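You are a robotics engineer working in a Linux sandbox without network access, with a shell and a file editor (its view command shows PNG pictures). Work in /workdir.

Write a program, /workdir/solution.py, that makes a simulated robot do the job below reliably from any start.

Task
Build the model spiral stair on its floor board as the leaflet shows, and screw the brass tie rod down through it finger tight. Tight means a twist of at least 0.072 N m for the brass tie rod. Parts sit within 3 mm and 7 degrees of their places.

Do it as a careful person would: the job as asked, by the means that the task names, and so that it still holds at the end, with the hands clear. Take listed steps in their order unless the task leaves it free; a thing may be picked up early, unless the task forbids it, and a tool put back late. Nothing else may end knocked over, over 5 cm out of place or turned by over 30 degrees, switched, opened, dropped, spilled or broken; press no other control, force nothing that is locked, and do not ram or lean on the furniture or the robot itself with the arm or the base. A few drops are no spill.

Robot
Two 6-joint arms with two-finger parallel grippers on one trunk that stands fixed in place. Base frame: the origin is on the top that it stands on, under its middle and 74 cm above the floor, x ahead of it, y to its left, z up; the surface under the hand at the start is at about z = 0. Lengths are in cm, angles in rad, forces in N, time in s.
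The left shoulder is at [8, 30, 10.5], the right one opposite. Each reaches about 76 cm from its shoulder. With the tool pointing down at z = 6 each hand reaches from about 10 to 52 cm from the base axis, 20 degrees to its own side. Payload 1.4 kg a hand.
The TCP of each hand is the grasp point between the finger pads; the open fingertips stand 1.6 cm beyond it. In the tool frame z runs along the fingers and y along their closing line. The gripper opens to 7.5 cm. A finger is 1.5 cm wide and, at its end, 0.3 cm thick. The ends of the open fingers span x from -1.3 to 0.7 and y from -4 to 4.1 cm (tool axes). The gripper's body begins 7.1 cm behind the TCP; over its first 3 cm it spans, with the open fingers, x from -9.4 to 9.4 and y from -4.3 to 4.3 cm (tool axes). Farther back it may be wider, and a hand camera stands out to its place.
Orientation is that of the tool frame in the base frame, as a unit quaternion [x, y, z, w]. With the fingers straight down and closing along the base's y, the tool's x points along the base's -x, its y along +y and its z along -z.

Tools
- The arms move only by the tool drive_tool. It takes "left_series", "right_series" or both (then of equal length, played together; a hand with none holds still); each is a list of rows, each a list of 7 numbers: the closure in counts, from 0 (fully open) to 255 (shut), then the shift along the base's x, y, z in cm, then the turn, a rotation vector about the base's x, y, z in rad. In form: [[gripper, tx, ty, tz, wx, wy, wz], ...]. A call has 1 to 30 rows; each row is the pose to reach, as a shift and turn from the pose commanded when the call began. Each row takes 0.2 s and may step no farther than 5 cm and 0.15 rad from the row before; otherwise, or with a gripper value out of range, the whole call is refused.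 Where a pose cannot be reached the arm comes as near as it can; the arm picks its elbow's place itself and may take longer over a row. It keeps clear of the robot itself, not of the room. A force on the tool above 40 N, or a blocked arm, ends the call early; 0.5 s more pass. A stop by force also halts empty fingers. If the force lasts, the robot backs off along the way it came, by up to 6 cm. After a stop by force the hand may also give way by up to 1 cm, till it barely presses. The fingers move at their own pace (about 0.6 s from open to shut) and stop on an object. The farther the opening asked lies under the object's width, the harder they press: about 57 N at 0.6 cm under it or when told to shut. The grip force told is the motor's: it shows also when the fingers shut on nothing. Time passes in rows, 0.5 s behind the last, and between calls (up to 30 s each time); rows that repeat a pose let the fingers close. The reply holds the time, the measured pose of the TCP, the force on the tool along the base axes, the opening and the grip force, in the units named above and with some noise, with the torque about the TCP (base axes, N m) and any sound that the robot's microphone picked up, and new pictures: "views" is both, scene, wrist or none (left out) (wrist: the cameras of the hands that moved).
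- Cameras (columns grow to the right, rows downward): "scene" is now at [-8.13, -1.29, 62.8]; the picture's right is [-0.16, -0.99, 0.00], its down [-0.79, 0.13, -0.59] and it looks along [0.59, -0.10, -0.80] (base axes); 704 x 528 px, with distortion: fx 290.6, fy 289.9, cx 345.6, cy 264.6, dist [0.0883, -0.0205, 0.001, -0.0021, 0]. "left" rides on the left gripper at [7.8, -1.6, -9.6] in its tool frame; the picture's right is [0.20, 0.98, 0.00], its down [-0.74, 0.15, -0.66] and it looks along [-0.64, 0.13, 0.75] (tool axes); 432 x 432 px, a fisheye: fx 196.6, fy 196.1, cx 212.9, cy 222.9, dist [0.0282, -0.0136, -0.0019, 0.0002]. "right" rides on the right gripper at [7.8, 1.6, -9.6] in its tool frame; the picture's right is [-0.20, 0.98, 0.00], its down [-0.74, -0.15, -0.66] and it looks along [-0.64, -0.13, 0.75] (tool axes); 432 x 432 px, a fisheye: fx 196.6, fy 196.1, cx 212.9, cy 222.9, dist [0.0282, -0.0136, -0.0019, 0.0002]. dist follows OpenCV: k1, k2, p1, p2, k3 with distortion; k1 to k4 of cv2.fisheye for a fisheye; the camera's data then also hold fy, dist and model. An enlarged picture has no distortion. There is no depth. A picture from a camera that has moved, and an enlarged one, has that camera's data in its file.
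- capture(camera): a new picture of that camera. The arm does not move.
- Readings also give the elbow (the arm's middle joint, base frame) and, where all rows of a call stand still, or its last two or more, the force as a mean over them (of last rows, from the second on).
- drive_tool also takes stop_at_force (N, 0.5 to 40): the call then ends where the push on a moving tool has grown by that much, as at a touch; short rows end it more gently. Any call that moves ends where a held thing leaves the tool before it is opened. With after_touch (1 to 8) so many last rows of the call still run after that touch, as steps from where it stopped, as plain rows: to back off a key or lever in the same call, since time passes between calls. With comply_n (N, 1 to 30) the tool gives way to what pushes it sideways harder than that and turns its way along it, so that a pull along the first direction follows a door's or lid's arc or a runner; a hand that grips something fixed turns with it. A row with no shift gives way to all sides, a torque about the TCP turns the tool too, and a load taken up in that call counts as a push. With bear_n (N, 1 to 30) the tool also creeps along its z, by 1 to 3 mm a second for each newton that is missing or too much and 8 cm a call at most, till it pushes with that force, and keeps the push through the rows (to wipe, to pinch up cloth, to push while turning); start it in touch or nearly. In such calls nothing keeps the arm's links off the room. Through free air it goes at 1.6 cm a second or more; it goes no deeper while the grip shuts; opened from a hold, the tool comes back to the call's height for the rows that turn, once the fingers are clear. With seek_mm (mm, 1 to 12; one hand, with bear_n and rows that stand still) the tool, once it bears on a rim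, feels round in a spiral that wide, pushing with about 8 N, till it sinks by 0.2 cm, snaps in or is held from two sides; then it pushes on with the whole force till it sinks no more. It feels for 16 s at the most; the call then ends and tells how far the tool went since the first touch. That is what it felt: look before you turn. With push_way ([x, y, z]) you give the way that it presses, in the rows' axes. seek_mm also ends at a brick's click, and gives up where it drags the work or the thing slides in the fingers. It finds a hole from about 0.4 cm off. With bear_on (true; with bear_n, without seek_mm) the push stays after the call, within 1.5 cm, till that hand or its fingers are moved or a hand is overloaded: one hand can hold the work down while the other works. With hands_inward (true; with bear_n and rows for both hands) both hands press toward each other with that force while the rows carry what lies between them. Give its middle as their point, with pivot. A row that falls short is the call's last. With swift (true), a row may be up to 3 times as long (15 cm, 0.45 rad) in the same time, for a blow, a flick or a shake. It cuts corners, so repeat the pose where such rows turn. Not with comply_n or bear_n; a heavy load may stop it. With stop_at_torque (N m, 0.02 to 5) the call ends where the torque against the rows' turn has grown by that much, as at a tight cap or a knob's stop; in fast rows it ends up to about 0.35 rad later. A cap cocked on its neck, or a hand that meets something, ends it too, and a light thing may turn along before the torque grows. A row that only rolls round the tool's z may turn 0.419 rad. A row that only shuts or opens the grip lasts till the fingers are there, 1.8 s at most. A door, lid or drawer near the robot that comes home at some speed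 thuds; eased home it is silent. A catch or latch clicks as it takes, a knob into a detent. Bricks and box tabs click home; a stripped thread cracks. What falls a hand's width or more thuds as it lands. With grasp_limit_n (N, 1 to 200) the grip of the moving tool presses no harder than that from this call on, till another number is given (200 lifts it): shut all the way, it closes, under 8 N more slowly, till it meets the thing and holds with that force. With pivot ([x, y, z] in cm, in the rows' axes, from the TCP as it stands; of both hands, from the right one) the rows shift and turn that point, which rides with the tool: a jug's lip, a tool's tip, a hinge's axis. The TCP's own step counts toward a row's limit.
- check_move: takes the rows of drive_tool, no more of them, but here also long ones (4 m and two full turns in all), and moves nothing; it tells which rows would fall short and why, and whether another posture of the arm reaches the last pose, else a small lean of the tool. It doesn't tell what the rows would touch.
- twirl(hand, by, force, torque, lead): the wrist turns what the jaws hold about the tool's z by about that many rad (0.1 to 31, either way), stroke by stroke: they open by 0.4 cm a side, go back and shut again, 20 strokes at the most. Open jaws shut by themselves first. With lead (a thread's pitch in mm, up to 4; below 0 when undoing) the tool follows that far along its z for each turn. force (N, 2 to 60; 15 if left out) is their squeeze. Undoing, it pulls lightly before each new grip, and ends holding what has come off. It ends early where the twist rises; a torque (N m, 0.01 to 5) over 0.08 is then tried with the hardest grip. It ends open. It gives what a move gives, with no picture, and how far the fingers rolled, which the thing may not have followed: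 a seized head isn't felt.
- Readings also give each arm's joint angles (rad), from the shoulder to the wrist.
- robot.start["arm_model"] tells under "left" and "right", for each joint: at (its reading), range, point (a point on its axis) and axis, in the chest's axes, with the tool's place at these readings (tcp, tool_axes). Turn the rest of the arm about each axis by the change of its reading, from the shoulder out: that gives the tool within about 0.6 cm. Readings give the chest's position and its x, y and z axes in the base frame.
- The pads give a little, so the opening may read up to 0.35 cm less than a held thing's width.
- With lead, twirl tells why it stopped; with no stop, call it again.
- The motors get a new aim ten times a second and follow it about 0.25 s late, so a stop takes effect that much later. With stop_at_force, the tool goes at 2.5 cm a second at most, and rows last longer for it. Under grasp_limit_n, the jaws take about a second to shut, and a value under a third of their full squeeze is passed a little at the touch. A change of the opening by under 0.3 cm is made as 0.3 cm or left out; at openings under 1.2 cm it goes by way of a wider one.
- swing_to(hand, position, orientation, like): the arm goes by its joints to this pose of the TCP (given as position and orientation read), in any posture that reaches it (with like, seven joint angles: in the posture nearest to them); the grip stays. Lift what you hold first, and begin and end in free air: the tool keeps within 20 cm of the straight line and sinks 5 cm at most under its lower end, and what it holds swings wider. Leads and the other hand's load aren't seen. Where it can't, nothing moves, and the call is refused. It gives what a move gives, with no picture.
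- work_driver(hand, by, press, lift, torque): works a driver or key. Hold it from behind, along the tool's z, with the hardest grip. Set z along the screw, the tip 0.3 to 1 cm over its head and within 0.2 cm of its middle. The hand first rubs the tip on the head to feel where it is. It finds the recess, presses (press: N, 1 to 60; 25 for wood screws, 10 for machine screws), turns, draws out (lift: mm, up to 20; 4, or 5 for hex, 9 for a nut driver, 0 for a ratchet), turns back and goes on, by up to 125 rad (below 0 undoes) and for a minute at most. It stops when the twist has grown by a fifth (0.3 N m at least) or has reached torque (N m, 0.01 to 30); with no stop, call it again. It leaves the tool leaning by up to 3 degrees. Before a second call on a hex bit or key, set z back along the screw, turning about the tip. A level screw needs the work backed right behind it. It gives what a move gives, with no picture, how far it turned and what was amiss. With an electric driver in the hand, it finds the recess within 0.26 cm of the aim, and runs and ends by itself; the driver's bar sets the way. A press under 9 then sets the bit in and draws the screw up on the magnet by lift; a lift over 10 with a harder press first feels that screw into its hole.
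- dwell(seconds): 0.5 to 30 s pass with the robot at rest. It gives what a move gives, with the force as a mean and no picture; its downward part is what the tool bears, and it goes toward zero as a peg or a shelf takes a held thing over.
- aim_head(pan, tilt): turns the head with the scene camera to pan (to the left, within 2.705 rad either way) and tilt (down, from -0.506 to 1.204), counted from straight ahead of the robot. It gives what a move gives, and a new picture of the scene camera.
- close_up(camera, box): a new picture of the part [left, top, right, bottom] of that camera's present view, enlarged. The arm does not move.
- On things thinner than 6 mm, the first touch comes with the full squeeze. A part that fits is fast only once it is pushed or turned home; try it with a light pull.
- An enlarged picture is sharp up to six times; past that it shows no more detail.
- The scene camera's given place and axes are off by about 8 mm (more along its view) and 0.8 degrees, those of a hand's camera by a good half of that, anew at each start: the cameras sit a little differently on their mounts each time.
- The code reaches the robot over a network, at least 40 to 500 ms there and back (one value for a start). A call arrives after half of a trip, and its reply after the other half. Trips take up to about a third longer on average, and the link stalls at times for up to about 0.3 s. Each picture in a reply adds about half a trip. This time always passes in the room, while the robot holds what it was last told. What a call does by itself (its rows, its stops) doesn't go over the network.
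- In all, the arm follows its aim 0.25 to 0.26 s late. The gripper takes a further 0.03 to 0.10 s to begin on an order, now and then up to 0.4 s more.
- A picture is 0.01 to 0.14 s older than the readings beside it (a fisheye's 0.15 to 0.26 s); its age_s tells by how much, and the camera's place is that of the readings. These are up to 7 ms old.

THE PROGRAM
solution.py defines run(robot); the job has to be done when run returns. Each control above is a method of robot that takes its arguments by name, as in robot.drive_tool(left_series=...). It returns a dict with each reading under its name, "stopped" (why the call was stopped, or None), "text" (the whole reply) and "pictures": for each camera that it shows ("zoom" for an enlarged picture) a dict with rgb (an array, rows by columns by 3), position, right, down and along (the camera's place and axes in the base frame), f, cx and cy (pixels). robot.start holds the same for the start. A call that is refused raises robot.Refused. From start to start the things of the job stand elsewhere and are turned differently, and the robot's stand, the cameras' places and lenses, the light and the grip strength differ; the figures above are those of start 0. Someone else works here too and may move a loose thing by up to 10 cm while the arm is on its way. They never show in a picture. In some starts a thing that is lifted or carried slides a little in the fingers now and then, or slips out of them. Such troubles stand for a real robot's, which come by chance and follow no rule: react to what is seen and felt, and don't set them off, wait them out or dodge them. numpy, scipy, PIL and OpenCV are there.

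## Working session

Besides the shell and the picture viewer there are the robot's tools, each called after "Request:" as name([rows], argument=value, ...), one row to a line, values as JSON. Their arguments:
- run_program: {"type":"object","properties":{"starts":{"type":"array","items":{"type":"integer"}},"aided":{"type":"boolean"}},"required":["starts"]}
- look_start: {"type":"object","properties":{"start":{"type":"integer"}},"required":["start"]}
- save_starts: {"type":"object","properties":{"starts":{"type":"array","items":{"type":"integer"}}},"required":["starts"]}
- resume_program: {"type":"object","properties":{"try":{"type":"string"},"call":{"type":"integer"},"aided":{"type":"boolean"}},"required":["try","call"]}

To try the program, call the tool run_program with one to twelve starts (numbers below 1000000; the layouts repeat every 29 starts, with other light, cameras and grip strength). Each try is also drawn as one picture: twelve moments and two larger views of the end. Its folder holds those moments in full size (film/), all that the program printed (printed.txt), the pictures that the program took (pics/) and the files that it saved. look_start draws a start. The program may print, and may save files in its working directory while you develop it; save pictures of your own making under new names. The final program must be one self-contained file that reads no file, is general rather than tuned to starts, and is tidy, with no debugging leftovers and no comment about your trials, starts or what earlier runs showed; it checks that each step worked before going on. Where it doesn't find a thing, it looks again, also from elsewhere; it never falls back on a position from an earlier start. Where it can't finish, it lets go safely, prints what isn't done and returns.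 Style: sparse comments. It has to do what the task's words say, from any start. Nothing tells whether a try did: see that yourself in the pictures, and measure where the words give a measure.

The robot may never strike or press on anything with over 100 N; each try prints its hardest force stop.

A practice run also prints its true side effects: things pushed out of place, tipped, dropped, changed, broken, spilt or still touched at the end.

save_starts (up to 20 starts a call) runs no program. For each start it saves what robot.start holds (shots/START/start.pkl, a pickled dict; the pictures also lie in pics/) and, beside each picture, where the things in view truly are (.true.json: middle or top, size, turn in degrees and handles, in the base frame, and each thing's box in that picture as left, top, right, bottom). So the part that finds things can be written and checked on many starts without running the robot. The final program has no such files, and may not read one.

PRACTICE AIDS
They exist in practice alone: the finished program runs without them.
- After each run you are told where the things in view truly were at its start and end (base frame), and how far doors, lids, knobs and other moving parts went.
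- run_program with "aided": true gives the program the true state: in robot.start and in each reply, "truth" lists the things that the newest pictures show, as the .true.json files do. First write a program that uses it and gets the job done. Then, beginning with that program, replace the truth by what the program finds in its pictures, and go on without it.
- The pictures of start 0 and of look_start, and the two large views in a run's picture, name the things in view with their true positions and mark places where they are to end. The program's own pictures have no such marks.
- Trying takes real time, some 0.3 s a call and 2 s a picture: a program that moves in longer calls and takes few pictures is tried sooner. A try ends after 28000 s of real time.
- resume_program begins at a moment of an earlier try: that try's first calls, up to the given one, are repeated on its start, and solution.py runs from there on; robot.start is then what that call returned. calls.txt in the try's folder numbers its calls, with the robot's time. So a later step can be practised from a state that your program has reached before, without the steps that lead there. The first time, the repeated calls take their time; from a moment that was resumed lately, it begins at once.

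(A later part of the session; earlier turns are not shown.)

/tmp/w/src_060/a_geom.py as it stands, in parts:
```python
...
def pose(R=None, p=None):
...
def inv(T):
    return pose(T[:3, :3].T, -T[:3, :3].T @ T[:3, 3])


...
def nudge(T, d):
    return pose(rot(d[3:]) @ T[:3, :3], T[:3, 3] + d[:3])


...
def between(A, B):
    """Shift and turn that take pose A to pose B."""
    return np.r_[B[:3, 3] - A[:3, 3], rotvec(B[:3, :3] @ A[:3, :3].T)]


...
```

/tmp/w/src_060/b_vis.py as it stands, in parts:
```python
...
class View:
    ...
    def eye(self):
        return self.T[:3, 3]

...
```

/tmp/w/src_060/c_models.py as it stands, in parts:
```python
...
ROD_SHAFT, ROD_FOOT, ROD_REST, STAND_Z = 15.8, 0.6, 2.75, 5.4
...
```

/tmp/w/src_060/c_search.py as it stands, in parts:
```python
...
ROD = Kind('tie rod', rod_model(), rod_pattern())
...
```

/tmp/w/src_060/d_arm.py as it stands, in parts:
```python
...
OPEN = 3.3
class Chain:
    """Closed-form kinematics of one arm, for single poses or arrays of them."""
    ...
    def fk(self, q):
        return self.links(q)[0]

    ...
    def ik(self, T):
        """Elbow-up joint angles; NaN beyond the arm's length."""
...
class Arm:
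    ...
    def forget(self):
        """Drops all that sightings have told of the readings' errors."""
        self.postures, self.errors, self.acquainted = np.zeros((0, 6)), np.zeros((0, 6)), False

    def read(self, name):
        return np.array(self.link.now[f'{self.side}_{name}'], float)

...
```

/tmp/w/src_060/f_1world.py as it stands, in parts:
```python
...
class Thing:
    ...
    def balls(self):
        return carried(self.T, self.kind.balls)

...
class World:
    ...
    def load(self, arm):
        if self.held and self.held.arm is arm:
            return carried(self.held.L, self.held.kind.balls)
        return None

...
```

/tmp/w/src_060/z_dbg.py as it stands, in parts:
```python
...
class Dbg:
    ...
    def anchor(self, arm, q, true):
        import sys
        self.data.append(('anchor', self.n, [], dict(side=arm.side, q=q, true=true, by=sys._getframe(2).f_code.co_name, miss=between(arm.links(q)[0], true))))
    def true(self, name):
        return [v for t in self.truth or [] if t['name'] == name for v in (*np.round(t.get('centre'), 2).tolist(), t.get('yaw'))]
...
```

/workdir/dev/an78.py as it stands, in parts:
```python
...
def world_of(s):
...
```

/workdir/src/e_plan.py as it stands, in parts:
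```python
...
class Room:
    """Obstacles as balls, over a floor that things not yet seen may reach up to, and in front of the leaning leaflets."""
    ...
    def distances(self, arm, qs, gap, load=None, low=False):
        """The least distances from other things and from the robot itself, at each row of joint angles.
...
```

View /workdir/runs/063_start192/film.png

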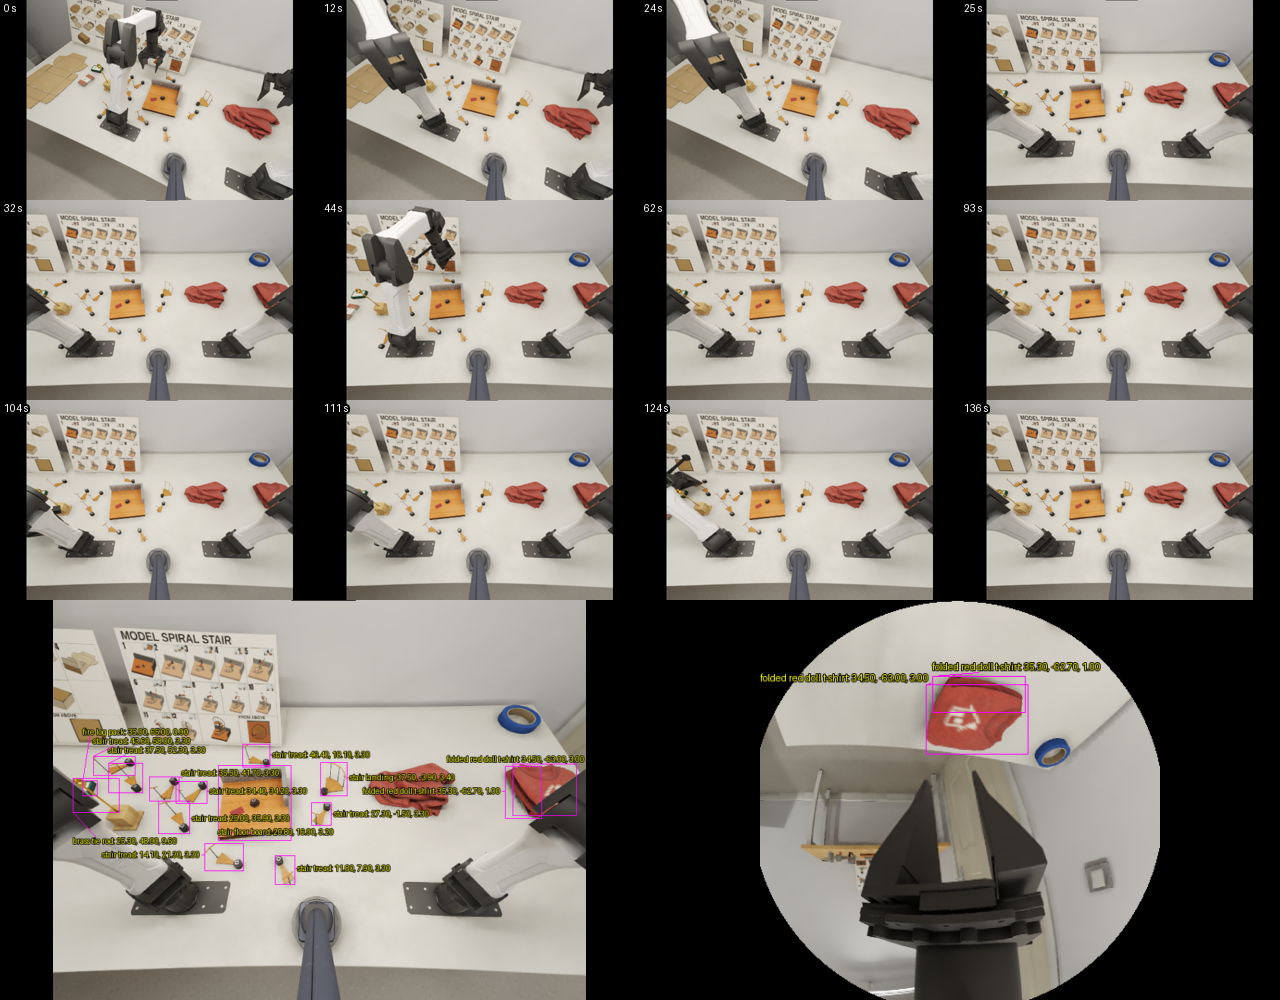

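```bash
cd /workdir; cat runs/063_start192/log.txt | cut -c1-240; cat runs/063_start192/calls.txt | cut -c1-160 | head -80
```

```text
[1 0s] mount left [ 0.02 -0.32 -0.83  0.18  0.14 -0.1 ] 0.959
[6 6s] mount left [ 0.11  0.03 -0.22  0.17  0.16  0.  ] 0.738
[8 12s] mount right [ 0.95 -0.2  -0.38  0.01  0.18 -0.03] 0.981
[14 18s] mount right [ 0.07  0.05 -0.12 -0.08  0.23  0.09] 0.87
[18 25s]    detect False floor board 0.986 [29.73 16.18 -0.82  6.37  0.58 -0.  ] 0.945 1190
[18 25s] floor board [29.73 16.18 -0.82  6.37  0.58 -0.  ] 1.93
[19 25s] stack level 0 [ 2.71  2.77  0.   -0.   -0.01  0.13] 0.12 31
[19 25s] leaflet 0.99 [53.73 31.68  0.   -2.    0.    0.  ]
[20 25s]    detect False rod in its stand 0.815 [25.85 48.36 -0.07 89.24 -1.18  0.31] 0.674 163
[20 25s]    detect True rod in its stand 0.818 [25.85 48.36 -0.07 89.24 -1.18  0.31] 0.674 163
[20 25s] rod in its stand [25.85 48.36 -0.07 89.24 -1.18  0.31] 1.488
[26 25s]    detect True tread 0.403 [  3.11 -25.9   -0.07 -93.94  -0.22   0.3 ] 0.157 19
[26 25s]    detect False tread 0.898 [23.19 33.61 -0.15 39.18  0.02  0.32] 0.991 214
[26 25s]    detect False tread 0.792 [13.31 18.36 -0.24 69.08  0.08  0.25] 0.983 236
[26 25s]    detect False tread 0.598 [  14.03    8.63   -0.07 -151.18   -0.11    0.1 ] 0.985 199
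[26 25s]    detect False tread 0.402 [  17.34   24.83   -0.08 -138.26    0.29   -0.47] 0.128 26
[26 25s]    detect False landing 0.596 [23.19 33.63 -0.14 -5.76 -0.22  0.59] 0.303 117
[26 25s]    detect False landing 0.503 [13.34 18.39 -0.31 28.61 -0.19  0.34] 0.255 95
[26 25s]    detect True tread 0.945 [  14.04    8.63   -0.1  -151.19   -0.15    0.11] 0.985 201
[26 25s]    detect True tread 0.417 [ 3.46 26.13  0.06 18.45 -0.05 -0.24] 0.389 24
[26 25s]    detect True landing 0.605 [ 14.04   8.63  -0.08 167.75  -0.55  -0.01] 0.333 98
[26 25s]    detect False tread 0.998 [23.23 33.64 -0.21 39.26 -0.01  0.26] 0.982 165
[26 25s]    detect False tread 0.469 [  3.75  37.56  -0.07 -83.96  -0.02  -0.03] 0.449 15
[26 25s]    detect False landing 0.597 [23.22 33.66 -0.18 -5.73 -0.06  0.47] 0.322 93
[26 25s]    detect False landing 0.448 [  3.75  37.77  -0.03 -81.79  -0.05   0.02] 0.369 11
[26 25s]    detect True tread 0.405 [  3.6   37.86  -0.02 -88.53  -0.04  -0.02] 0.261 17
[26 25s]    detect False tread 0.846 [ 34.64  -2.84  -0.02 -22.9    0.31  -0.29] 0.399 109
[26 25s]    detect False tread 0.801 [ 29.46  -3.43  -0.12 149.87  -0.09   0.25] 0.993 297
[26 25s]    detect False landing 0.995 [ 34.78  -2.84  -0.23 -67.98   0.05  -0.03] 0.982 492
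[26 25s]    detect False landing 0.561 [ 29.48  -3.41  -0.14 118.09  -0.23  -0.24] 0.255 104
[26 25s]    detect False landing 0.433 [36.62 -9.04 -0.02 65.67 -0.15 -0.66] 0.17 72
[26 25s]    detect False landing 0.422 [ 40.34  -4.62   0.06 165.68   0.13  -0.  ] 0.353 149
[26 25s]    detect False tread 0.987 [ 36.76  32.15  -0.09 149.69  -0.1    0.05] 0.978 261
[26 25s]    detect False tread 0.946 [45.71 14.92 -0.19 70.85 -0.04  0.17] 0.951 239
[26 25s]    detect False tread 0.417 [46.79 14.71 -0.03 87.71  0.12  0.2 ] 0.344 85
[26 25s]    detect False landing 0.653 [ 36.73  32.14  -0.04 125.29  -0.73  -0.06] 0.425 167
[26 25s]    detect False landing 0.602 [45.51 14.71 -0.19 22.93  0.64  0.28] 0.343 158
[26 25s]    detect True tread 0.443 [52.84 13.07 -0.09 45.78 -0.55 -0.03] 0.263 61
[26 25s]    detect True tread 0.417 [ 53.03  30.44  -0.07 -15.43  -0.38  -0.01] 0.281 66
[26 25s]    detect False tread 0.992 [ 38.25  40.45  -0.12 168.33  -0.21   0.11] 0.979 183
[26 25s]    detect False tread 0.989 [ 36.73  32.14  -0.05 149.73  -0.08   0.1 ] 0.971 199
[26 25s]    detect False tread 0.939 [ 45.28  55.    -0.15 121.48   0.     0.23] 0.988 159
[26 25s]    detect False tread 0.449 [ 36.98  38.67  -0.02 138.51  -0.08   0.47] 0.28 50
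[26 25s]    detect False tread 0.427 [36.81 61.71  0.05 75.07  0.39  0.07] 0.426 48
[26 25s]    detect False landing 0.679 [ 45.23  54.96  -0.14 119.91  -0.88   0.23] 0.473 129
[26 25s]    detect False landing 0.656 [ 36.7   32.14  -0.01 125.72  -0.58  -0.07] 0.434 134
[26 25s]    detect False landing 0.635 [ 38.54  40.71  -0.56 167.28  -0.23  -0.15] 0.527 168
[26 25s]    detect True tread 0.498 [52.1  63.87 -0.05 45.33 -0.1   0.04] 0.284 41
[26 25s]    detect True tread 0.471 [  36.25   60.97   -0.01 -150.69    0.91    0.36] 0.387 49
[26 25s]    detect True tread 0.404 [ 53.4   40.92   0.01 -16.48   0.04  -0.21] 0.208 36
[26 25s]    detect True tread 0.404 [ 53.43  50.09  -0.05 -14.18   0.1    0.06] 0.232 39
[26 25s]    detect True tread 0.402 [34.43 63.62  0.02 30.2   0.09 -0.08] 0.097 10
[26 25s]    detect True tread 0.401 [53.02 38.97 -0.1  17.24 -0.25  0.7 ] 0.349 59
[26 25s]    detect True landing 0.451 [ 53.7   50.69   0.07 -48.7    0.16   0.5 ] 0.205 62
[26 25s] parts [('t', 23.0, 34.0, 39.0), ('l', 35.0, -3.0, -68.0), ('t', 38.0, 40.0, 168.0), ('t', 37.0, 32.0, 150.0), ('t', 14.0, 9.0, -151.0), ('t', 45.0, 55.0, 121.0), ('t', 46.0, 15.0, 71.0), ('t', 29.0, -3.0, 150.0), ('t', 13.0, 18.0, 
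[26 25s] explore left 18.551 [42.26 19.24  0.5 ] [46.15 19.85 12.41]
[26 25s] route left 1 [[30.0, 16.0, 12.0]]
[29 39s]    detect False floor board 0.86 [30.64 15.11  0.42  4.93 -2.77  2.73] 0.974 517
[29 39s]    detect False floor board 0.402 [ 29.38  14.77   0.01 -11.01   0.05  -0.4 ] 0.153 77
[29 39s]    detect False floor board 0.55 [30.61 15.13  0.17  5.22  0.3   1.62] 0.743 441
[29 39s] seek stair [-9.14 10.72 -4.16  2.77  2.86  1.47]
[29 39s] route left 1 [[46.0, 20.0, 12.0]]
[32 44s]    detect False tread 0.91 [45.42 14.98 -0.19 71.01 -0.05  0.06] 0.955 171
[32 44s]    detect False tread 0.667 [ 59.2   26.9   -0.14 152.57   0.44  -0.23] 0.355 55
[32 44s]    detect False tread 0.654 [ 60.64  30.79   0.09 174.76  -0.    -0.07] 0.192 25
[32 44s]    detect False tread 0.457 [ 58.2   10.46   0.   132.18  -0.05  -0.16] 0.44 25
[32 44s]    detect False tread 0.434 [ 34.65  -1.03   0.12 -69.42   0.28  -0.03] 0.46 38
[32 44s]    detect False tread 0.408 [54.05 14.62 -0.07 73.2  -0.02  0.33] 0.466 57
[32 44s]    detect False landing 0.721 [ 60.52  30.02   0.25 153.33   0.44   0.32] 0.295 77
[32 44s]    detect False landing 0.706 [59.04 26.92 -0.1  96.86 -0.25 -0.06] 0.18 41
[32 44s]    detect False landing 0.602 [45.35 15.21 -0.1  24.65  0.5   1.07] 0.463 116
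[32 44s]    detect False landing 0.441 [57.09 11.1  -0.04 85.98 -0.    0.08] 0.269 43
[32 44s]    detect False landing 0.433 [ 34.98  -1.24   0.06 -82.83   0.15  -0.07] 0.321 56
[32 44s]    detect False landing 0.422 [57.06 27.28  0.01 65.52 -0.02 -0.27] 0.101 24
[32 44s]    detect True tread 0.737 [ 59.77  26.87  -0.01 154.91   0.11   0.18] 0.275 40
[32 44s]    detect True tread 0.669 [ 60.77  30.76   0.26 167.    -0.02   0.08] 0.333 52
[32 44s]    detect True tread 0.608 [52.79 15.45 -0.   51.63 -0.01  0.28] 0.219 30
[32 44s]    detect True tread 0.56 [ 52.63  21.78   0.08 -47.95  -0.15   0.08] 0.251 33
[32 44s]    detect True tread 0.537 [51.81 19.2   0.02 -5.2  -0.1   0.  ] 0.158 22
[32 44s]    detect True tread 0.528 [62.19 27.42 -0.18 59.97  0.05  0.26] 0.312 41
[32 44s]    detect True tread 0.504 [52.86 26.58  0.13 42.89  0.02  0.09] 0.174 29
[32 44s]    detect True landing 0.719 [ 60.82  30.8    0.15 161.9   -0.02  -0.17] 0.193 51
[32 44s]    detect True landing 0.661 [ 59.47  26.9    0.13 107.82   0.72   0.16] 0.18 45
[32 44s]    detect True landing 0.546 [53.19 15.46  0.03 18.17  0.2  -0.25] 0.233 55
[32 44s]    detect True landing 0.485 [ 51.91  18.63  -0.28 -43.59   0.25   0.45] 0.215 51
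[32 44s]    detect True landing 0.469 [ 52.84  20.17   0.3  -61.74  -0.08  -0.12] 0.238 57
[32 44s]    detect True landing 0.467 [51.9  13.23 -0.12 -1.49  0.19  0.29] 0.322 63
[32 44s]    detect True landing 0.459 [ 34.98  -1.24   0.06 -82.83   0.15  -0.07] 0.321 56
[32 44s] glance innovation [ 2.93 -0.62  1.87  0.06  0.05 -0.15] 1 1
[32 44s] explore left 24.655 [12.79 43.62  0.5 ] [ 8.31 48.05 16.93]
[32 44s] route left 2 [[19.0, 44.0, 19.0], [8.0, 48.0, 17.0]]
[36 56s]    detect False tread 0.762 [  5.89  42.7    0.18 -10.35   1.21  -0.98] 0.972 104
[36 56s]    detect True tread 0.603 [25.99 61.96 -0.05 73.2  -0.02  0.03] 0.296 32
[36 56s]    detect True tread 0.564 [20.88 63.21  0.01 81.23 -0.01  0.21] 0.295 33
[36 56s]    detect True tread 0.417 [ 7.16 38.83 -0.09 44.68 -0.38 -0.42] 0.197 25
[36 56s]    detect True tread 0.414 [32.28 61.88 -0.07  0.74 -0.1  -0.02] 0.268 9
[36 56s]    detect True tread 0.402 [18.7  63.93  0.12 47.03 -0.12 -0.11] 0.277 31
[36 56s]    detect True landing 0.42 [ 32.57  62.34   0.08 -47.42   0.01   0.05] 0.359 11
[36 56s]    detect True landing 0.407 [20.72 62.96 -0.05 58.94  0.12  0.05] 0.343 73
[36 56s] new part tread [  5.83  42.71   0.   -10.35   0.     0.  ] 1.734
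[36 56s] route left 1 [[23.0, 52.0, 25.0]]
[39 62s] restage tread [  5.83  42.71   0.   -10.35   0.     0.  ] 10.802 [34.39 50.51  0.   41.53  0.    0.  ]
[39 62s] skew 0.2
[39 62s] CHOSE left tread [  5.83  42.71   0.   -10.35   0.     0.  ] grasp yaw 101.459 tilt 0.32 [ 6.04 -0.22  6.39] [34.39 50.51  0.   41.53  0.    0.  ]
[39 62s] route left 1 [[12.0, 41.0, 10.0]]
[42 97s]    detect False tread 0.793 [  6.21  42.43   0.19 -10.48   0.92  -0.66] 0.893 142
[42 97s]    detect False tread 0.54 [  13.89   44.84    0.02 -134.69   -0.23   -0.42] 0.372 47
[42 97s]    detect False tread 0.479 [  7.07  44.     0.   -33.8   -1.46   0.44] 0.351 39
[42 97s]    detect False landing 0.495 [  6.21  42.45   0.23 -56.02   1.24  -0.66] 0.464 92
[42 97s]    detect True tread 0.885 [  6.21  42.43   0.17 -10.46   0.92  -0.74] 0.905 143
[42 97s]    detect True tread 0.62 [  13.65   44.12   -0.08 -146.41    0.46    0.1 ] 0.201 27
[42 97s]    detect True tread 0.532 [ 7.62 38.57  0.1  45.24  0.17 -0.09] 0.18 34
[42 97s]    detect True tread 0.514 [  7.32  44.51   0.01 -44.73  -0.7   -0.01] 0.34 34
[42 97s]    detect True tread 0.492 [  12.42   45.66   -0.07 -115.1    -0.     -0.32] 0.411 62
[42 97s]    detect True landing 0.55 [  6.21  42.46   0.22 -56.13   1.25  -0.81] 0.451 88
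[42 97s]    detect True landing 0.486 [ 7.62 38.27  0.12 43.23  0.38  0.39] 0.165 38
[42 97s] glance innovation [-3.83  2.72 -1.67 -0.74 -0.92  0.11] 1 1
[46 100s] near [ 0.24 -0.38 -2.09 -0.57 -0.39  0.16] 0.929
[47 104s]     settle [-0.11  1.24 -1.84  0.73  0.04  0.04]
[48 105s]       pulse [ 0.    8.15  0.   -7.49  2.75  0.  ] got [ 2.16 13.39  1.69 -7.4   3.03 -0.01] slack [ 0. 17.  0. 14. 11.  0.]
[48 105s]     settle [-0.02  0.68  0.65  1.11 -0.23  0.21]
[50 109s] gripped 0.32 32.4 [ 0.01 -0.68 -0.65 -1.11  0.25 -0.21]
[53 111s] in hand [ 0.6  -0.87 -4.27 -1.08 -4.1  -1.92] 0.959 0.32
[53 111s] set down [0. 0. 1.] [34.39 50.51  0.  ] 0
[53 111s] route left 2 [[33.0, 53.0, 14.0], [39.0, 54.0, 10.0]]
[57 118s] in hand [ 0.5  -0.2   0.8   0.09  0.13  0.1 ] 0.93 0.32
[62 128s]    detect False tread 0.785 [ 36.78  41.19  -0.11 167.83  -0.36  -0.11] 0.895 154
[62 128s]    detect False tread 0.749 [ 43.82  55.67  -0.   121.15  -0.01   0.2 ] 0.953 182
[62 128s]    detect False tread 0.611 [34.38 50.52 -0.01 41.4  -0.31 -0.42] 0.919 147
[62 128s]    detect False tread 0.511 [ 38.31  61.87  -0.02 -37.89   0.01   0.04] 0.348 44
[62 128s]    detect False tread 0.461 [  39.5    56.67   -0.14 -120.55   -0.05    0.2 ] 0.266 44
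[62 128s]    detect False tread 0.448 [ 33.75  61.64  -0.02 -16.52   1.23   0.11] 0.366 35
[62 128s]    detect False landing 0.495 [ 36.63  40.94  -0.37 161.16   0.09   0.02] 0.33 94
[62 128s]    detect False landing 0.48 [ 33.73  61.54  -0.05 -27.71   0.94  -0.09] 0.242 37
[62 128s]    detect False landing 0.423 [ 43.87  55.82  -0.5  112.85   0.69  -1.28] 0.443 100
[62 128s]    detect True tread 0.916 [ 36.79  41.19  -0.09 167.58  -0.26  -0.14] 0.889 152
[62 128s]    detect True tread 0.874 [34.38 50.52 -0.01 41.41 -0.27 -0.4 ] 0.925 148
[62 128s]    detect True tread 0.629 [ 36.75  57.91   0.09 -76.59  -0.38  -0.53] 0.308 48
[62 128s]    detect True tread 0.47 [  39.47   56.74   -0.15 -119.81    0.34    0.12] 0.26 43
[62 128s]    detect True tread 0.452 [26.99 61.39  0.04 96.23  0.1   0.14] 0.691 42
[62 128s]    detect True tread 0.419 [  36.89   42.85    0.05 -175.48    0.44    0.46] 0.425 74
[62 128s]    detect True tread 0.403 [ 32.67  54.93  -0.01 -36.81  -0.28   0.33] 0.302 29
[62 128s]    detect True landing 0.591 [ 37.26  41.77  -0.23 132.87   0.01  -0.14] 0.147 41
[62 128s]    detect True landing 0.587 [34.37 50.53  0.03 -3.66 -0.04 -0.42] 0.435 84
[62 128s] glance innovation [14.6  -6.74  0.02  0.2   0.01  0.33] 3 3
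[62 128s] part moved [34.39 50.51  0.   41.53  0.    0.  ] [35.87 49.79  0.   41.74  0.    0.  ]
[62 128s] STATE 0062
[62 128s] BARRED choose:2933 < step:2236 < advance:2744 < proceed:2781
[62 128s] STATE 0062
[63 131s] route left 1 [[22.0, 52.0, 24.0]]
1 0.2 s capture
2 3.2 s drive_tool
3 4.3 s swing_to
4 5.7 s dwell
5 6.1 s capture
6 6.7 s close_up
7 11.8 s drive_tool
8 12.2 s capture
9 13.7 s drive_tool
10 14.8 s swing_to
11 16.1 s drive_tool
12 17.5 s dwell
13 17.9 s capture
14 18.5 s close_up
15 23.7 s drive_tool
16 25.4 s aim_head
17 26.0 s capture
18 26.6 s close_up
19 27.4 s close_up
20 28.3 s close_up
21 29.0 s close_up
22 29.6 s close_up
23 30.2 s close_up
24 30.9 s close_up
25 31.6 s close_up
26 32.2 s close_up
27 34.5 s check_move
28 39.0 s drive_tool
29 39.4 s capture
30 40.2 s check_move
31 43.9 s drive_tool
32 44.3 s capture
33 45.7 s check_move
34 52.6 s drive_tool
35 55.9 s drive_tool
36 56.3 s capture
37 57.2 s check_move
38 61.7 s drive_tool
39 62.1 s capture
40 92.7 s check_move
41 96.6 s drive_tool
42 97.0 s capture
43 97.9 s check_move
44 99.8 s drive_tool
45 100.2 s capture
46 100.8 s close_up
47 103.7 s drive_tool
48 105.4 s drive_tool
49 106.8 s drive_tool
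50 108.6 s drive_tool
51 111.1 s drive_tool
52 111.5 s capture
53 112.1 s close_up
54 112.8 s check_move
55 117.5 s drive_tool
56 117.9 s capture
57 118.5 s close_up
58 121.1 s drive_tool
59 123.8 s drive_tool
60 125.2 s drive_tool
61 127.5 s drive_tool
62 127.8 s capture
63 130.9 s drive_tool
64 131.4 s check_move
65 136.3 s drive_tool
```

```bash
cd /workdir; cat dev/lib.py; sed -n 1,119p src/c_models.py
```

```text
import glob,os
for f in ['a_geom.py','b_vis.py','c_models.py','c_search.py','d_arm.py']+sorted(os.path.basename(x) for x in glob.glob('/workdir/src/[ef]_*.py'))+['z_dbg.py']: exec(compile(open('/workdir/src/'+f).read(),f,'exec'))
def unpack(d):
    v=View.__new__(View); v.__dict__.update(d); v.rgb=cv2.imdecode(d['rgb'],1).astype(np.float32); return v
def load(run):
    log,data=pickle.load(open(glob.glob(f'/workdir/runs/{run}*/data.pkl')[0],'rb'))
    return log,[(t,n,[unpack(v) for v in vs],i) for t,n,vs,i in data]
def show(T): return np.r_[T[:3, 3], np.degrees([heading(T), math.atan2(T[0, 2], T[2, 2]), math.atan2(T[1, 2], T[2, 2])])]
U=np.array([10,10,10,57.3,57.3,57.3])
os.makedirs('/tmp/w',exist_ok=True); os.chdir('/tmp/w')
import json
from PIL import Image
def rawpic(path):
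    p=json.load(open(path+'.json')); p=p.get('camera',p) if isinstance(p.get('camera'),dict) else p
    p['rgb']=np.array(Image.open(path+'.png').convert('RGB')); return p
def pic(run,name,cam='scene'):
    d=glob.glob(f'/workdir/runs/{run}')[0]+'/pics/'
    return View(rawpic(d+name),table_colour(rawpic(d+'000_'+cam)['rgb']))
def truth(s): return json.load(open(f'/workdir/shots/{s}/pics/000_scene.true.json'))['things']
import sys; DBG.out=sys.stdout
class Still:
    class Refused(Exception): pass
    def __init__(self, start, log, n):
        self.start = dict(pickle.load(open(f'/workdir/shots/{start}/start.pkl','rb')))
        for _,_,r in log[:n]: self.start.update({k:v for k,v in r.items() if k!='text'})
def builder_at(run, start, state, n):
    log,_=pickle.load(open(f'/workdir/runs/{run}/data.pkl','rb'))
    b=Builder(Still(start,log,n)); load_state(b,f'/workdir/runs/{run}/state_{state}.pkl'); return b
# ---------------------------------------------------------------- the parts and the gripper

STEP_TURN, RISE, SPIGOT = math.radians(30), 1.49, 0.6
FIRST_TURN, FLOOR_Z, PEDESTAL_Z = math.radians(150), 2.0, 3.19
TREADS, HUB = 9, 1.507
HUB_MIDDLE = HUB / 2 * UP
TOP = PEDESTAL_Z + (TREADS + 1) * RISE
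ROD_SHAFT, ROD_FOOT, ROD_REST, STAND_Z = 15.8, 0.6, 2.75, 5.4
ROD_LYING = pose(about(1, 1.53), [-9, 0, 0.15])


def capped(top, side):
    return lambda n: top if n[2] > 0.3 else side


def bore(z):
    return Solid(turned([(0.222, z - 0.01), (0.222, z + 0.003)], 20), BORE)


def spigot(z, turn):
    profile = [(0.503, z), (0.503, z + SPIGOT - 0.125), (0.396, z + SPIGOT)]
    return [Solid(turned(profile, 4, turn + np.pi / 4), capped(STEEL, SHINY)), bore(z + SPIGOT)]


def hub(z0, z1, paint=BLACK):
    return Solid(turned([(0.993, z0), (0.993, z1 - 0.055), (0.946, z1)]), paint)


def plate(a0, a1):
    arc = np.linspace(a0, a1, 2 + int((a1 - a0) / 0.1))
    return [Solid([polar(r, a, z) for z in heights for r, angles in ((5.61, arc), (0.62, (a0, a1))) for a in angles], paint)
            for heights, paint in (((0.12, 0.34), capped(WOOD, EDGE)), ((0, 0.12), BLACK))]


def railing(posts, angles, heights):
    line = [polar(6.0, a, z) for a, z in zip(angles, heights)]
    solids = [Solid(tube(a, b, 0.139, 20), WOOD) for a, b in zip(line, line[1:])]
    for a in posts:
        solids.append(Solid(tube(polar(6.0, a, 0.3), polar(6.0, a, np.interp(a, angles, heights)), 0.094, 20), BLACK))
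        solids.append(Solid(block([5.5, 6.12], [-0.13, 0.13], [0, 0.3]) @ rz(a).T, BLACK, outline=False))
    return solids


def tread_model():
    angles = np.linspace(-0.236, 0.236, 5)
    return ([hub(0, HUB)] + spigot(HUB, STEP_TURN) + plate(-STEP_TURN / 2, STEP_TURN / 2)
            + railing([0], angles, 5.785 + RISE * angles / STEP_TURN))


def landing_model():
    angles = np.r_[np.linspace(-0.236, 0.264, 5), np.linspace(0.39, 1.01, 6)]
    return ([hub(0, HUB, capped(SLATE, BLACK)), bore(HUB)] + plate(-STEP_TURN / 2, 2 * STEP_TURN)
            + railing([0, 0.436, 0.873], angles, np.minimum(5.785 + RISE * angles / STEP_TURN, 6.55)))


def board_model():
    mat = block([3.4, 6.77], [-1.08, 1.08], [FLOOR_Z, FLOOR_Z + 0.05]) @ rz(math.radians(115.4)).T
    return [Solid(block([-9, 9], [-8.98, 8.93], [0, FLOOR_Z]), capped(FLOOR, PLINTH)),
            Solid(block([7.97, 9], [-9, 8.97], [FLOOR_Z, 6.27]), WALL),
            Solid(block([-2.03, 7.97], [-9, -7.95], [FLOOR_Z, 6.27]), WALL),
            Solid(mat, RED),
            Solid(turned([(1.285, FLOOR_Z), (1.285, FLOOR_Z + 0.22), (0.95, FLOOR_Z + 0.25)]), BLACK),
            hub(FLOOR_Z, PEDESTAL_Z + 0.015)] + spigot(PEDESTAL_Z + 0.015, FIRST_TURN)


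@functools.lru_cache(None)
def gripper_model(gap):
    tip = [[0.4, -0.038, 1.6], [0.4, 0.259, 1.6], [-0.894, -0.072, 1.312], [-0.894, 0.078, 1.312]]
    middle = [[0.409, 0.093, -0.951], [0.409, 0.746, -0.951], [-2.955, 0.075, -0.951], [-2.955, 0.375, -0.951]]
    root = [[0.45, 0.29, -4.8], [0.444, 2.405, -4.8], [-6.46, 0.326, -4.8], [-6.46, 2.2, -4.8]]
    carrier = block([-8.5, 0.7], [0.1, 2.5], [-7, -4.6])
    solids = [Solid((np.array(points) + [0, gap / 2, 0]) * [1, side, 1], HAND, outline)
              for side in (-1, 1) for points, outline in ((tip + middle, True), (middle + root, True), (carrier, False))]
    return solids + [Solid(block([-9.4, 0.9], [-4.5, 4.5], [-10, -6.3]), HAND, outline=False)]


def rod_model():
    shaft = [(0.19, 0.25 - ROD_SHAFT), (0.19, 0)]
    knob = [(0.74, 0), (0.8, 0.07), (0.8, 1.12), (0.28, 1.29)]
    finial = [(0.28, 1.29), (0.44, 1.58), (0.44, 1.86), (0.07, 2.2)]
    point = Solid(turned([(0.07, 0), (0.18, 0.25)], 24), BLACK, outline=False)
    return [Solid(turned(profile, 24) + ROD_SHAFT * UP, BRASS) for profile in (shaft, knob, finial)] + [point]


def stand_model():
    return [Solid(block([-2, 2], [-2, 2], [0.5, STAND_Z]), BLOCK), Solid(block([-2.9, 2.9], [-2.9, 2.9], [0, 0.5]), BLOCK)]


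def seat(level):
    """Where the part of this level belongs, in the board's frame."""
    return pose(rz(FIRST_TURN + level * STEP_TURN), [0, 0, PEDESTAL_Z + level * RISE])


def dots(solids, cell):
    """Balls, as rows of place and radius, that cover the solids' surfaces."""
    points = []
    for s in solids:
        corners = s.points[ConvexHull(s.points).simplices]
        n = int(2 * s.radius / cell * 2) + 2
        mix = np.array([[i, j, n - i - j] for i in range(n + 1) for j in range(n + 1 - i)]) / n
        points.append((mix @ corners).reshape(-1, 3))
    points = np.vstack(points)
    points = points[points[:, 2] > 0.01]
    _, group = np.unique(np.floor(points / cell + 0.5), axis=0, return_inverse=True)
    count = np.bincount(group.ravel())
    return np.c_[np.stack([np.bincount(group.ravel(), c) / count for c in points.T], 1), np.full(len(count), 0.35 * cell)]


def carried(T, balls):
    return np.c_[apply(T, balls[:, :3]), balls[:, 3]]


def placed(solids, T):
    """The solids moved by T, to be joined to others as one model."""
    copies = [copy.copy(s) for s in solids]
    for s in copies:
        s.points, s.centre, s.normals = apply(T, s.points), apply(T, s.centre), s.normals @ T[:3, :3].T
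        s.offsets = s.offsets + s.normals @ T[:3, 3]
    return copies
```

```bash
cd /workdir; cat src/a_geom.py; cat dev/final.py; cat dev/an82.py dev/an83.py | head -80
```

```text
"""Builds the model spiral stair on its floor board and screws the tie rod down finger tight."""
import collections
import contextlib
import copy
import functools
import itertools
import math

import cv2
import numpy as np
from scipy.optimize import linear_sum_assignment
from scipy.sparse.csgraph import dijkstra
from scipy.spatial import ConvexHull
from scipy.spatial.distance import cdist
from scipy.spatial.transform import Rotation

UP = np.array([0, 0, 1.0])


class Halted(Exception):
    """A step did not go as planned."""


class Barred(Halted):
    """A move can't be made; nothing has moved, and it is to be planned anew."""


# ---------------------------------------------------------------- poses

def unit(v):
    return v / np.linalg.norm(v, axis=-1, keepdims=True)


def wrap(a):
    return (a + np.pi) % (2 * np.pi) - np.pi


def rot(v):
    return cv2.Rodrigues(np.array(v, float))[0]


def rotvec(R):
    return Rotation.from_matrix(R).as_rotvec()


def about(axis, angle):
    """Turns about a coordinate axis, for one angle or an array of them."""
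    c, s = np.cos(angle), np.sin(angle)
    i, j = (axis + 1) % 3, (axis + 2) % 3
    R = np.zeros(np.shape(angle) + (3, 3))
    R[..., axis, axis], R[..., i, i], R[..., j, j], R[..., i, j], R[..., j, i] = 1, c, c, -s, s
    return R


def rz(angle):
    return about(2, angle)


def onto(a, b):
    """The least turn that takes direction a to direction b."""
    axis = np.cross(unit(a), unit(b))
    size = np.linalg.norm(axis)
    return rot(axis / max(size, 1e-12) * math.atan2(size, unit(a) @ unit(b)))


def ortho(R):
    u, _, vt = np.linalg.svd(R)
    return u @ vt


def pose(R=None, p=None):
    T = np.eye(4)
    if R is not None:
        T[:3, :3] = R
    if p is not None:
        T[:3, 3] = p
    return T


def inv(T):
    return pose(T[:3, :3].T, -T[:3, :3].T @ T[:3, 3])


def apply(T, points):
    return np.asarray(points, float) @ T[:3, :3].T + T[:3, 3]


def nudge(T, d):
    return pose(rot(d[3:]) @ T[:3, :3], T[:3, 3] + d[:3])


def raised(T, height):
    return pose(T[:3, :3], T[:3, 3] + height * UP)


def between(A, B):
    """Shift and turn that take pose A to pose B."""
    return np.r_[B[:3, 3] - A[:3, 3], rotvec(B[:3, :3] @ A[:3, :3].T)]


def heading(T):
    return math.atan2(T[1, 0] - T[0, 1], T[0, 0] + T[1, 1])


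def upright(T, z=0.0):
    return pose(rz(heading(T)), [T[0, 3], T[1, 3], z])


def tool_axes(yaw, tilt):
    """Fingers down and closing level, their tips swung out by tilt towards yaw."""
    return rz(yaw) @ about(1, -np.asarray(tilt)) @ np.diag([-1, 1, -1.0])
import re, subprocess
names = 'a_geom b_vis c_models c_search d_arm e_plan f_1world f_2moves f_3stack f_4rod f_5screw f_6job'.split()
text = '\n\n'.join(open(f'/workdir/src/{n}.py').read().strip('\n') + '\n' for n in names)
lines = [l for l in text.split('\n') if not l.rstrip().endswith('#D')]
out = '\n'.join(lines)
assert 'DBG' not in out and 'save_state' not in out
open('/workdir/solution.py', 'w').write(out)
subprocess.run(['python3', '-m', 'py_compile', '/workdir/solution.py'], check=True)
print(len(lines), 'lines, longest', max(map(len, lines)))
exec(open('/workdir/dev/an78.py').read().split("if __name__")[0])
import time
print(TREAD.post,LANDING.post,len(TREAD.skin),len(GRASPS[TREAD].cost),len(GRASPS[LANDING].cost))
for kind in (TREAD,LANDING):
  for z in (2.8,3.5,4.2):
    print(kind.name,z)
    for tilt in np.linspace(-0.42,0.7,9):
        row=''
        for yaw in np.radians(np.arange(0,360,12)):
            R=tool_axes(yaw,tilt); T=pose(R,polar(6,kind.post[0],z)-R@[-0.3,0,0.95])
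            shut=finger_room(T,kind.skin,0.7,[0]); room=finger_room(T,kind.skin)
            row+=' .  ' if shut<0.08 or room<0.15 else '%3.1f '%room
        print('%5.2f'%tilt,row)
exec(open('/workdir/dev/an78.py').read().split("if __name__")[0])
fam=[]
for z in (1.5,2.2,2.8,3.5,4.2,5.0):
    for tilt in np.linspace(-0.77,0.77,12):
        for yaw in np.radians(np.arange(0,360,6)):
            R=tool_axes(yaw,tilt); T=pose(R,polar(6,0,z)-R@[-0.3,0,0.95])
            if apply(T,FINGERTIPS)[:,2].min()<0.1: continue
            shut=finger_room(T,TREAD.skin,0.7,[0])
            if shut<0.08: continue
            room=finger_room(T,TREAD.skin)
            if room>0.15: fam.append((T,z,tilt,np.degrees(yaw),room,shut))
print(len(fam))
G=np.array([f[0] for f in fam])
for s,c in ((8,(13.5,-24)),(11,(15,-24.7)),(15,(8,17.3)),(16,(12,22)),(18,(7,42.7)),(26,(16,34.6))):
    b=world_of(s); w=b.world
    part=min(w.parts,key=lambda p:np.linalg.norm(p.T[:2,3]-c)); print(s,show(part.T))
    res=[]
    for arm in b.arms:
        room=w.room(arm,w.fixed()); e=lift_effort(arm,room,part.T,G)
        for g in np.nonzero(np.isfinite(e))[0]:
            tools=np.array([raised(part.T@G[g],h) for h in (0,1.6,4)]); qs=arm.solve(tools)
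            res.append((components(room,arm,qs).min(0),e[g],arm.side,fam[g][1:],arm.chain.spare(qs).min()))
    for name,sel in (('roomy',lambda r:r[3][3]>0.7),('tight',lambda r:r[3][3]<=0.7)):
        for r in sorted(filter(sel,res),key=lambda r:-min(r[0].min(),3)+0.05*r[1])[:5]:
            print('  ',name,r[2],r[0],'e %.1f'%r[1],'z %.1f tilt %.2f yaw %.0f room %.2f shut %.2f'%r[3],'spare %.2f'%r[4])
```

```bash
cd /workdir; cat > dev/an87.py <<'EOF'
exec(open('/workdir/dev/an78.py').read().split("if __name__")[0])
run=sys.argv[1]; s=int(run.split('start')[1]); 
log,data=pickle.load(open(f'/workdir/runs/{run}/data.pkl','rb'))
b=world_of(s%29); arm=b.arms[0]
rod=Thing(ROD,pose(None,[float(sys.argv[2]),float(sys.argv[3]),ROD_FOOT]))
anch=[(n,i) for t,n,v,i in data if t=='anchor' and i['side']=='left']
for n,i in anch:
    arm.link.now={**arm.link.now}
print([(n,i['by'],np.round(between(arm.chain.fk(i['q']),i['true'])*U,1).tolist()) for n,i in anch])
prev=None
room=Room(rod.balls,np.array([[99,99,99,1.]]),-99,999,np.array([[99,99,0.]]))
for k,(name,args,r) in enumerate(log,1):
    if 'left_joint angles' not in r: continue
    q=np.array(r['left_joint angles'])[Chain.USED]
    if name=='drive_tool' and 'left_series' in args and prev is not None:
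        T0=arm.chain.fk(prev)
        Ts=np.array([nudge(T0,np.array(row[1:])) for row in args['left_series']])
        qs=arm.chain.ik(Ts)
        n,i=min(anch,key=lambda a:abs(a[0]-k)+5*np.abs(a[1]['q']-q).max())
        arm.forget()
        arm.link.now={**arm.link.now,**log[n-1][2]}
        arm.anchor(inv(i['true']),np.eye(4))
        d=room.distances(arm,qs,OPEN)[0]
        print(k,'anchor',n,'min',round(d.min(),2),'row',d.argmin(),len(d),Ts[d.argmin()][:3,3],'F',r.get('left_contact_force'))
    prev=q
EOF
python3 dev/an87.py 063_start192 25.4 49.1
```

```text
[(29, 'seek_stair', [-3.4, 5.0, -3.7, 2.8, 2.9, 1.5]), (32, 'glance', [-3.9, 0.4, -0.9, 2.1, 3.9, 1.2]), (42, 'glance', [-0.9, -16.8, 5.9, -4.4, 1.5, 0.7]), (46, 'pick', [-2.0, -16.1, 4.1, -5.0, 1.2, 0.9]), (62, 'glance', [8.8, -20.6, -2.9, -3.6, 3.3, 1.2])]
7 anchor 29 min 4.0 row 0 20 [40.67 29.01 12.64] F [-1.7, -0.4, -2.0]
28 anchor 29 min 4.0 row 0 18 [23.65 53.12 24.52] F [-0.6, -0.8, -0.6]
31 anchor 32 min 4.0 row 0 14 [30.22 16.1  11.75] F [-0.4, 0.6, -0.2]
34 anchor 32 min 4.0 row 0 30 [47.01 21.22 13.65] F [1.4, 0.1, 3.0]
35 anchor 42 min 4.0 row 0 12 [18.67 45.96 20.29] F [-0.4, 0.3, 0.7]
38 anchor 42 min 4.0 row 0 18 [ 8.13 51.42 17.03] F [0.9, 0.2, -0.6]
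41 anchor 42 min 4.0 row 0 15 [21.82 52.74 24.07] F [-0.1, -0.7, -0.2]
44 anchor 46 min 4.0 row 0 5 [11.75 42.79  8.84] F [0.4, 0.2, -1.3]
47 anchor 46 min 4.0 row 0 8 [11.74 42.42  7.22] F [0.0, 0.0, -0.7]
48 anchor 46 min 4.0 row 0 4 [11.86 43.16  5.57] F [-0.1, 0.6, -0.3]
49 anchor 46 min 4.0 row 0 2 [11.94 42.86  5.82] F [0.0, 0.1, 0.6]
50 anchor 46 min 4.0 row 0 2 [11.94 42.94  5.91] F [0.1, -0.5, 0.2]
51 anchor 46 min 4.0 row 0 8 [12.06 43.18  6.91] F [0.0, -1.3, -1.2]
55 anchor 62 min 4.0 row 0 19 [13.54 44.51  9.83] F [-0.5, -1.6, -0.5]
58 anchor 62 min 4.0 row 0 7 [39.21 55.66  9.56] F [-1.7, -2.7, -0.3]
59 anchor 62 min 4.0 row 0 9 [39.13 55.32  6.86] F [-0.4, 0.0, -0.7]
60 anchor 62 min 4.0 row 0 2 [39.05 55.65  6.58] F [0.0, 0.6, -0.8]
61 anchor 62 min 4.0 row 0 7 [39.28 55.8   8.23] F [2.7, 2.6, 0.3]
63 anchor 62 min 4.0 row 0 8 [39.41 55.71 10.29] F [0.6, 1.6, 0.7]
65 anchor 62 min 4.0 row 0 20 [38.51 55.85 13.29] F [0.1, -0.7, -1.4]
```

```bash
cd /workdir; cat >> dev/an87.py <<'EOF'
print(rod.balls[:3],len(rod.balls))
prev=np.array(log[53][2].get('left_joint angles',log[52][2].get('left_joint angles')))[Chain.USED]
for row in log[54][1]['left_series']:
    T=nudge(arm.chain.fk(prev),np.array(row[1:])); print(T[:3,3],T[:3,0],T[:3,2], room.distances(arm,arm.chain.ik(T),OPEN)[0])
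EOF
python3 dev/an87.py 063_start192 25.4 49.1 | tail -24; python3 - <<'EOF'
import json
for t in json.load(open('/workdir/shots/18/pics/000_scene.true.json'))['things']: print(t)
EOF
```

```text
[(29, 'seek_stair', [-3.4, 5.0, -3.7, 2.8, 2.9, 1.5]), (32, 'glance', [-3.9, 0.4, -0.9, 2.1, 3.9, 1.2]), (42, 'glance', [-0.9, -16.8, 5.9, -4.4, 1.5, 0.7]), (46, 'pick', [-2.0, -16.1, 4.1, -5.0, 1.2, 0.9]), (62, 'glance', [8.8, -20.6, -2.9, -3.6, 3.3, 1.2])]
7 anchor 29 min 4.0 row 0 20 [40.67 29.01 12.64] F [-1.7, -0.4, -2.0]
28 anchor 29 min 4.0 row 0 18 [23.65 53.12 24.52] F [-0.6, -0.8, -0.6]
31 anchor 32 min 4.0 row 0 14 [30.22 16.1  11.75] F [-0.4, 0.6, -0.2]
34 anchor 32 min 4.0 row 0 30 [47.01 21.22 13.65] F [1.4, 0.1, 3.0]
35 anchor 42 min 4.0 row 0 12 [18.67 45.96 20.29] F [-0.4, 0.3, 0.7]
38 anchor 42 min 4.0 row 0 18 [ 8.13 51.42 17.03] F [0.9, 0.2, -0.6]
41 anchor 42 min 4.0 row 0 15 [21.82 52.74 24.07] F [-0.1, -0.7, -0.2]
44 anchor 46 min 4.0 row 0 5 [11.75 42.79  8.84] F [0.4, 0.2, -1.3]
47 anchor 46 min 4.0 row 0 8 [11.74 42.42  7.22] F [0.0, 0.0, -0.7]
48 anchor 46 min 4.0 row 0 4 [11.86 43.16  5.57] F [-0.1, 0.6, -0.3]
49 anchor 46 min 4.0 row 0 2 [11.94 42.86  5.82] F [0.0, 0.1, 0.6]
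50 anchor 46 min 4.0 row 0 2 [11.94 42.94  5.91] F [0.1, -0.5, 0.2]
51 anchor 46 min 4.0 row 0 8 [12.06 43.18  6.91] F [0.0, -1.3, -1.2]
55 anchor 62 min 4.0 row 0 19 [13.54 44.51  9.83] F [-0.5, -1.6, -0.5]
58 anchor 62 min 4.0 row 0 7 [39.21 55.66  9.56] F [-1.7, -2.7, -0.3]
59 anchor 62 min 4.0 row 0 9 [39.13 55.32  6.86] F [-0.4, 0.0, -0.7]
60 anchor 62 min 4.0 row 0 2 [39.05 55.65  6.58] F [0.0, 0.6, -0.8]
61 anchor 62 min 4.0 row 0 7 [39.28 55.8   8.23] F [2.7, 2.6, 0.3]
63 anchor 62 min 4.0 row 0 8 [39.41 55.71 10.29] F [0.6, 1.6, 0.7]
65 anchor 62 min 4.0 row 0 20 [38.51 55.85 13.29] F [0.1, -0.7, -1.4]
[[24.85 48.55 16.61  0.32]
 [24.85 48.55 17.48  0.32]
 [24.68 49.1  16.57  0.32]] 37
{'name': 'stair floor board', 'centre': [29.8, 16.9, 3.2], 'size': [18.0, 18.0, 6.3], 'yaw': -83.0, 'tilt': 0, 'foot_top_z': [0.0, 6.3], 'box': [317, 196, 411, 288]}
{'name': 'stair tread', 'centre': [9.6, 42.3, 3.3], 'size': [7.2, 3.2, 6.7], 'yaw': -10.0, 'tilt': 0, 'foot_top_z': [0.0, 6.7], 'box': [215, 244, 240, 284]}
{'name': 'stair tread', 'centre': [27.3, -1.5, 3.3], 'size': [7.2, 3.2, 6.7], 'yaw': 150.0, 'tilt': 0, 'foot_top_z': [0.0, 6.7], 'box': [418, 272, 446, 294]}
{'name': 'stair tread', 'centre': [43.6, 58.0, 3.3], 'size': [7.2, 3.2, 6.7], 'yaw': 122.0, 'tilt': 0, 'foot_top_z': [0.0, 6.7]}
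{'name': 'stair tread', 'centre': [11.8, 7.9, 3.3], 'size': [7.2, 3.2, 6.7], 'yaw': -151.0, 'tilt': 0, 'foot_top_z': [0.0, 6.7], 'box': [363, 306, 380, 340]}
{'name': 'stair tread', 'centre': [35.5, 41.7, 3.3], 'size': [7.2, 3.2, 6.7], 'yaw': 169.0, 'tilt': 0, 'foot_top_z': [0.0, 6.7], 'box': [286, 187, 300, 208]}
{'name': 'stair tread', 'centre': [14.1, 21.3, 3.3], 'size': [7.2, 3.2, 6.7], 'yaw': 70.0, 'tilt': 0, 'foot_top_z': [0.0, 6.7], 'box': [301, 267, 331, 303]}
{'name': 'stair tread', 'centre': [34.4, 34.2, 3.3], 'size': [7.2, 3.2, 6.7], 'yaw': 150.0, 'tilt': 0, 'foot_top_z': [0.0, 6.7], 'box': [296, 200, 324, 219]}
{'name': 'stair tread', 'centre': [46.4, 18.1, 3.3], 'size': [7.2, 3.2, 6.7], 'yaw': 71.0, 'tilt': 0, 'foot_top_z': [0.0, 6.7], 'box': [373, 178, 395, 208]}
{'name': 'stair tread', 'centre': [25.0, 35.9, 3.3], 'size': [7.2, 3.2, 6.7], 'yaw': 40.0, 'tilt': 0, 'foot_top_z': [0.0, 6.7], 'box': [283, 210, 294, 246]}
{'name': 'stair landing', 'centre': [37.5, -3.9, 3.4], 'size': [7.2, 6.9, 6.8], 'yaw': -68.0, 'tilt': 0, 'foot_top_z': [0.0, 6.8], 'box': [439, 227, 478, 266]}
{'name': 'brass tie rod', 'centre': [25.4, 49.1, 9.6], 'size': [1.6, 1.6, 18.0], 'yaw': 90.0, 'tilt': 1, 'foot_top_z': [0.6, 18.6], 'box': [217, 158, 242, 204]}
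{'name': 'red doll t-shirt', 'centre': [35.8, -27.8, 2.0], 'corners': [[27.0, -32.5, 0.2], [38.3, -38.8, 2.2], [39.8, -16.9, 1.1], [34.1, -15.8, 2.1]], 'top_z': 5.5, 'own_corners': [[31.4, -25.7, 0.1], [34.6, -26.1, 0.2], [29.6, -24.8, 0.3], [38.9, -33.2, 0.1]], 'lies_open': 0.28, 'neck': [36.6, -20.9, 0.2], 'box': [499, 262, 630, 345]}
{'name': 'leaflet', 'centre': [62.7, 32.1, 13.3], 'size': [42.0, 19.3, 26.5], 'yaw': -91.0, 'tilt': 0, 'foot_top_z': [0.0, 26.5], 'box': [298, 18, 466, 193]}
{'name': 'folded red doll t-shirt', 'centre': [35.3, -62.7, 1.0], 'size': [16.3, 17.8, 2.0], 'yaw': -91.0, 'tilt': 0, 'foot_top_z': [-0.2, 2.2]}
{'name': 'folded red doll t-shirt', 'centre': [34.5, -63.0, 3.0], 'size': [16.3, 17.8, 2.0], 'yaw': -89.0, 'tilt': 0, 'foot_top_z': [2.0, 4.0]}Traceback (most recent call last):
  File "/workdir/dev/an87.py", line 27, in <module>
    prev=np.array(log[53][2].get('left_joint angles',log[52][2].get('left_joint angles')))[Chain.USED]
         ~~~~~~~~~~~~~~~~~~~~~~~~~~~~~~~~~~~~~~~~~~~~~~~~~~~~~~~~~~~~~~~~~~~~~~~~~~~~~~~~~^^^^^^^^^^^^
IndexError: too many indices for array: array is 0-dimensional, but 1 were indexed
```

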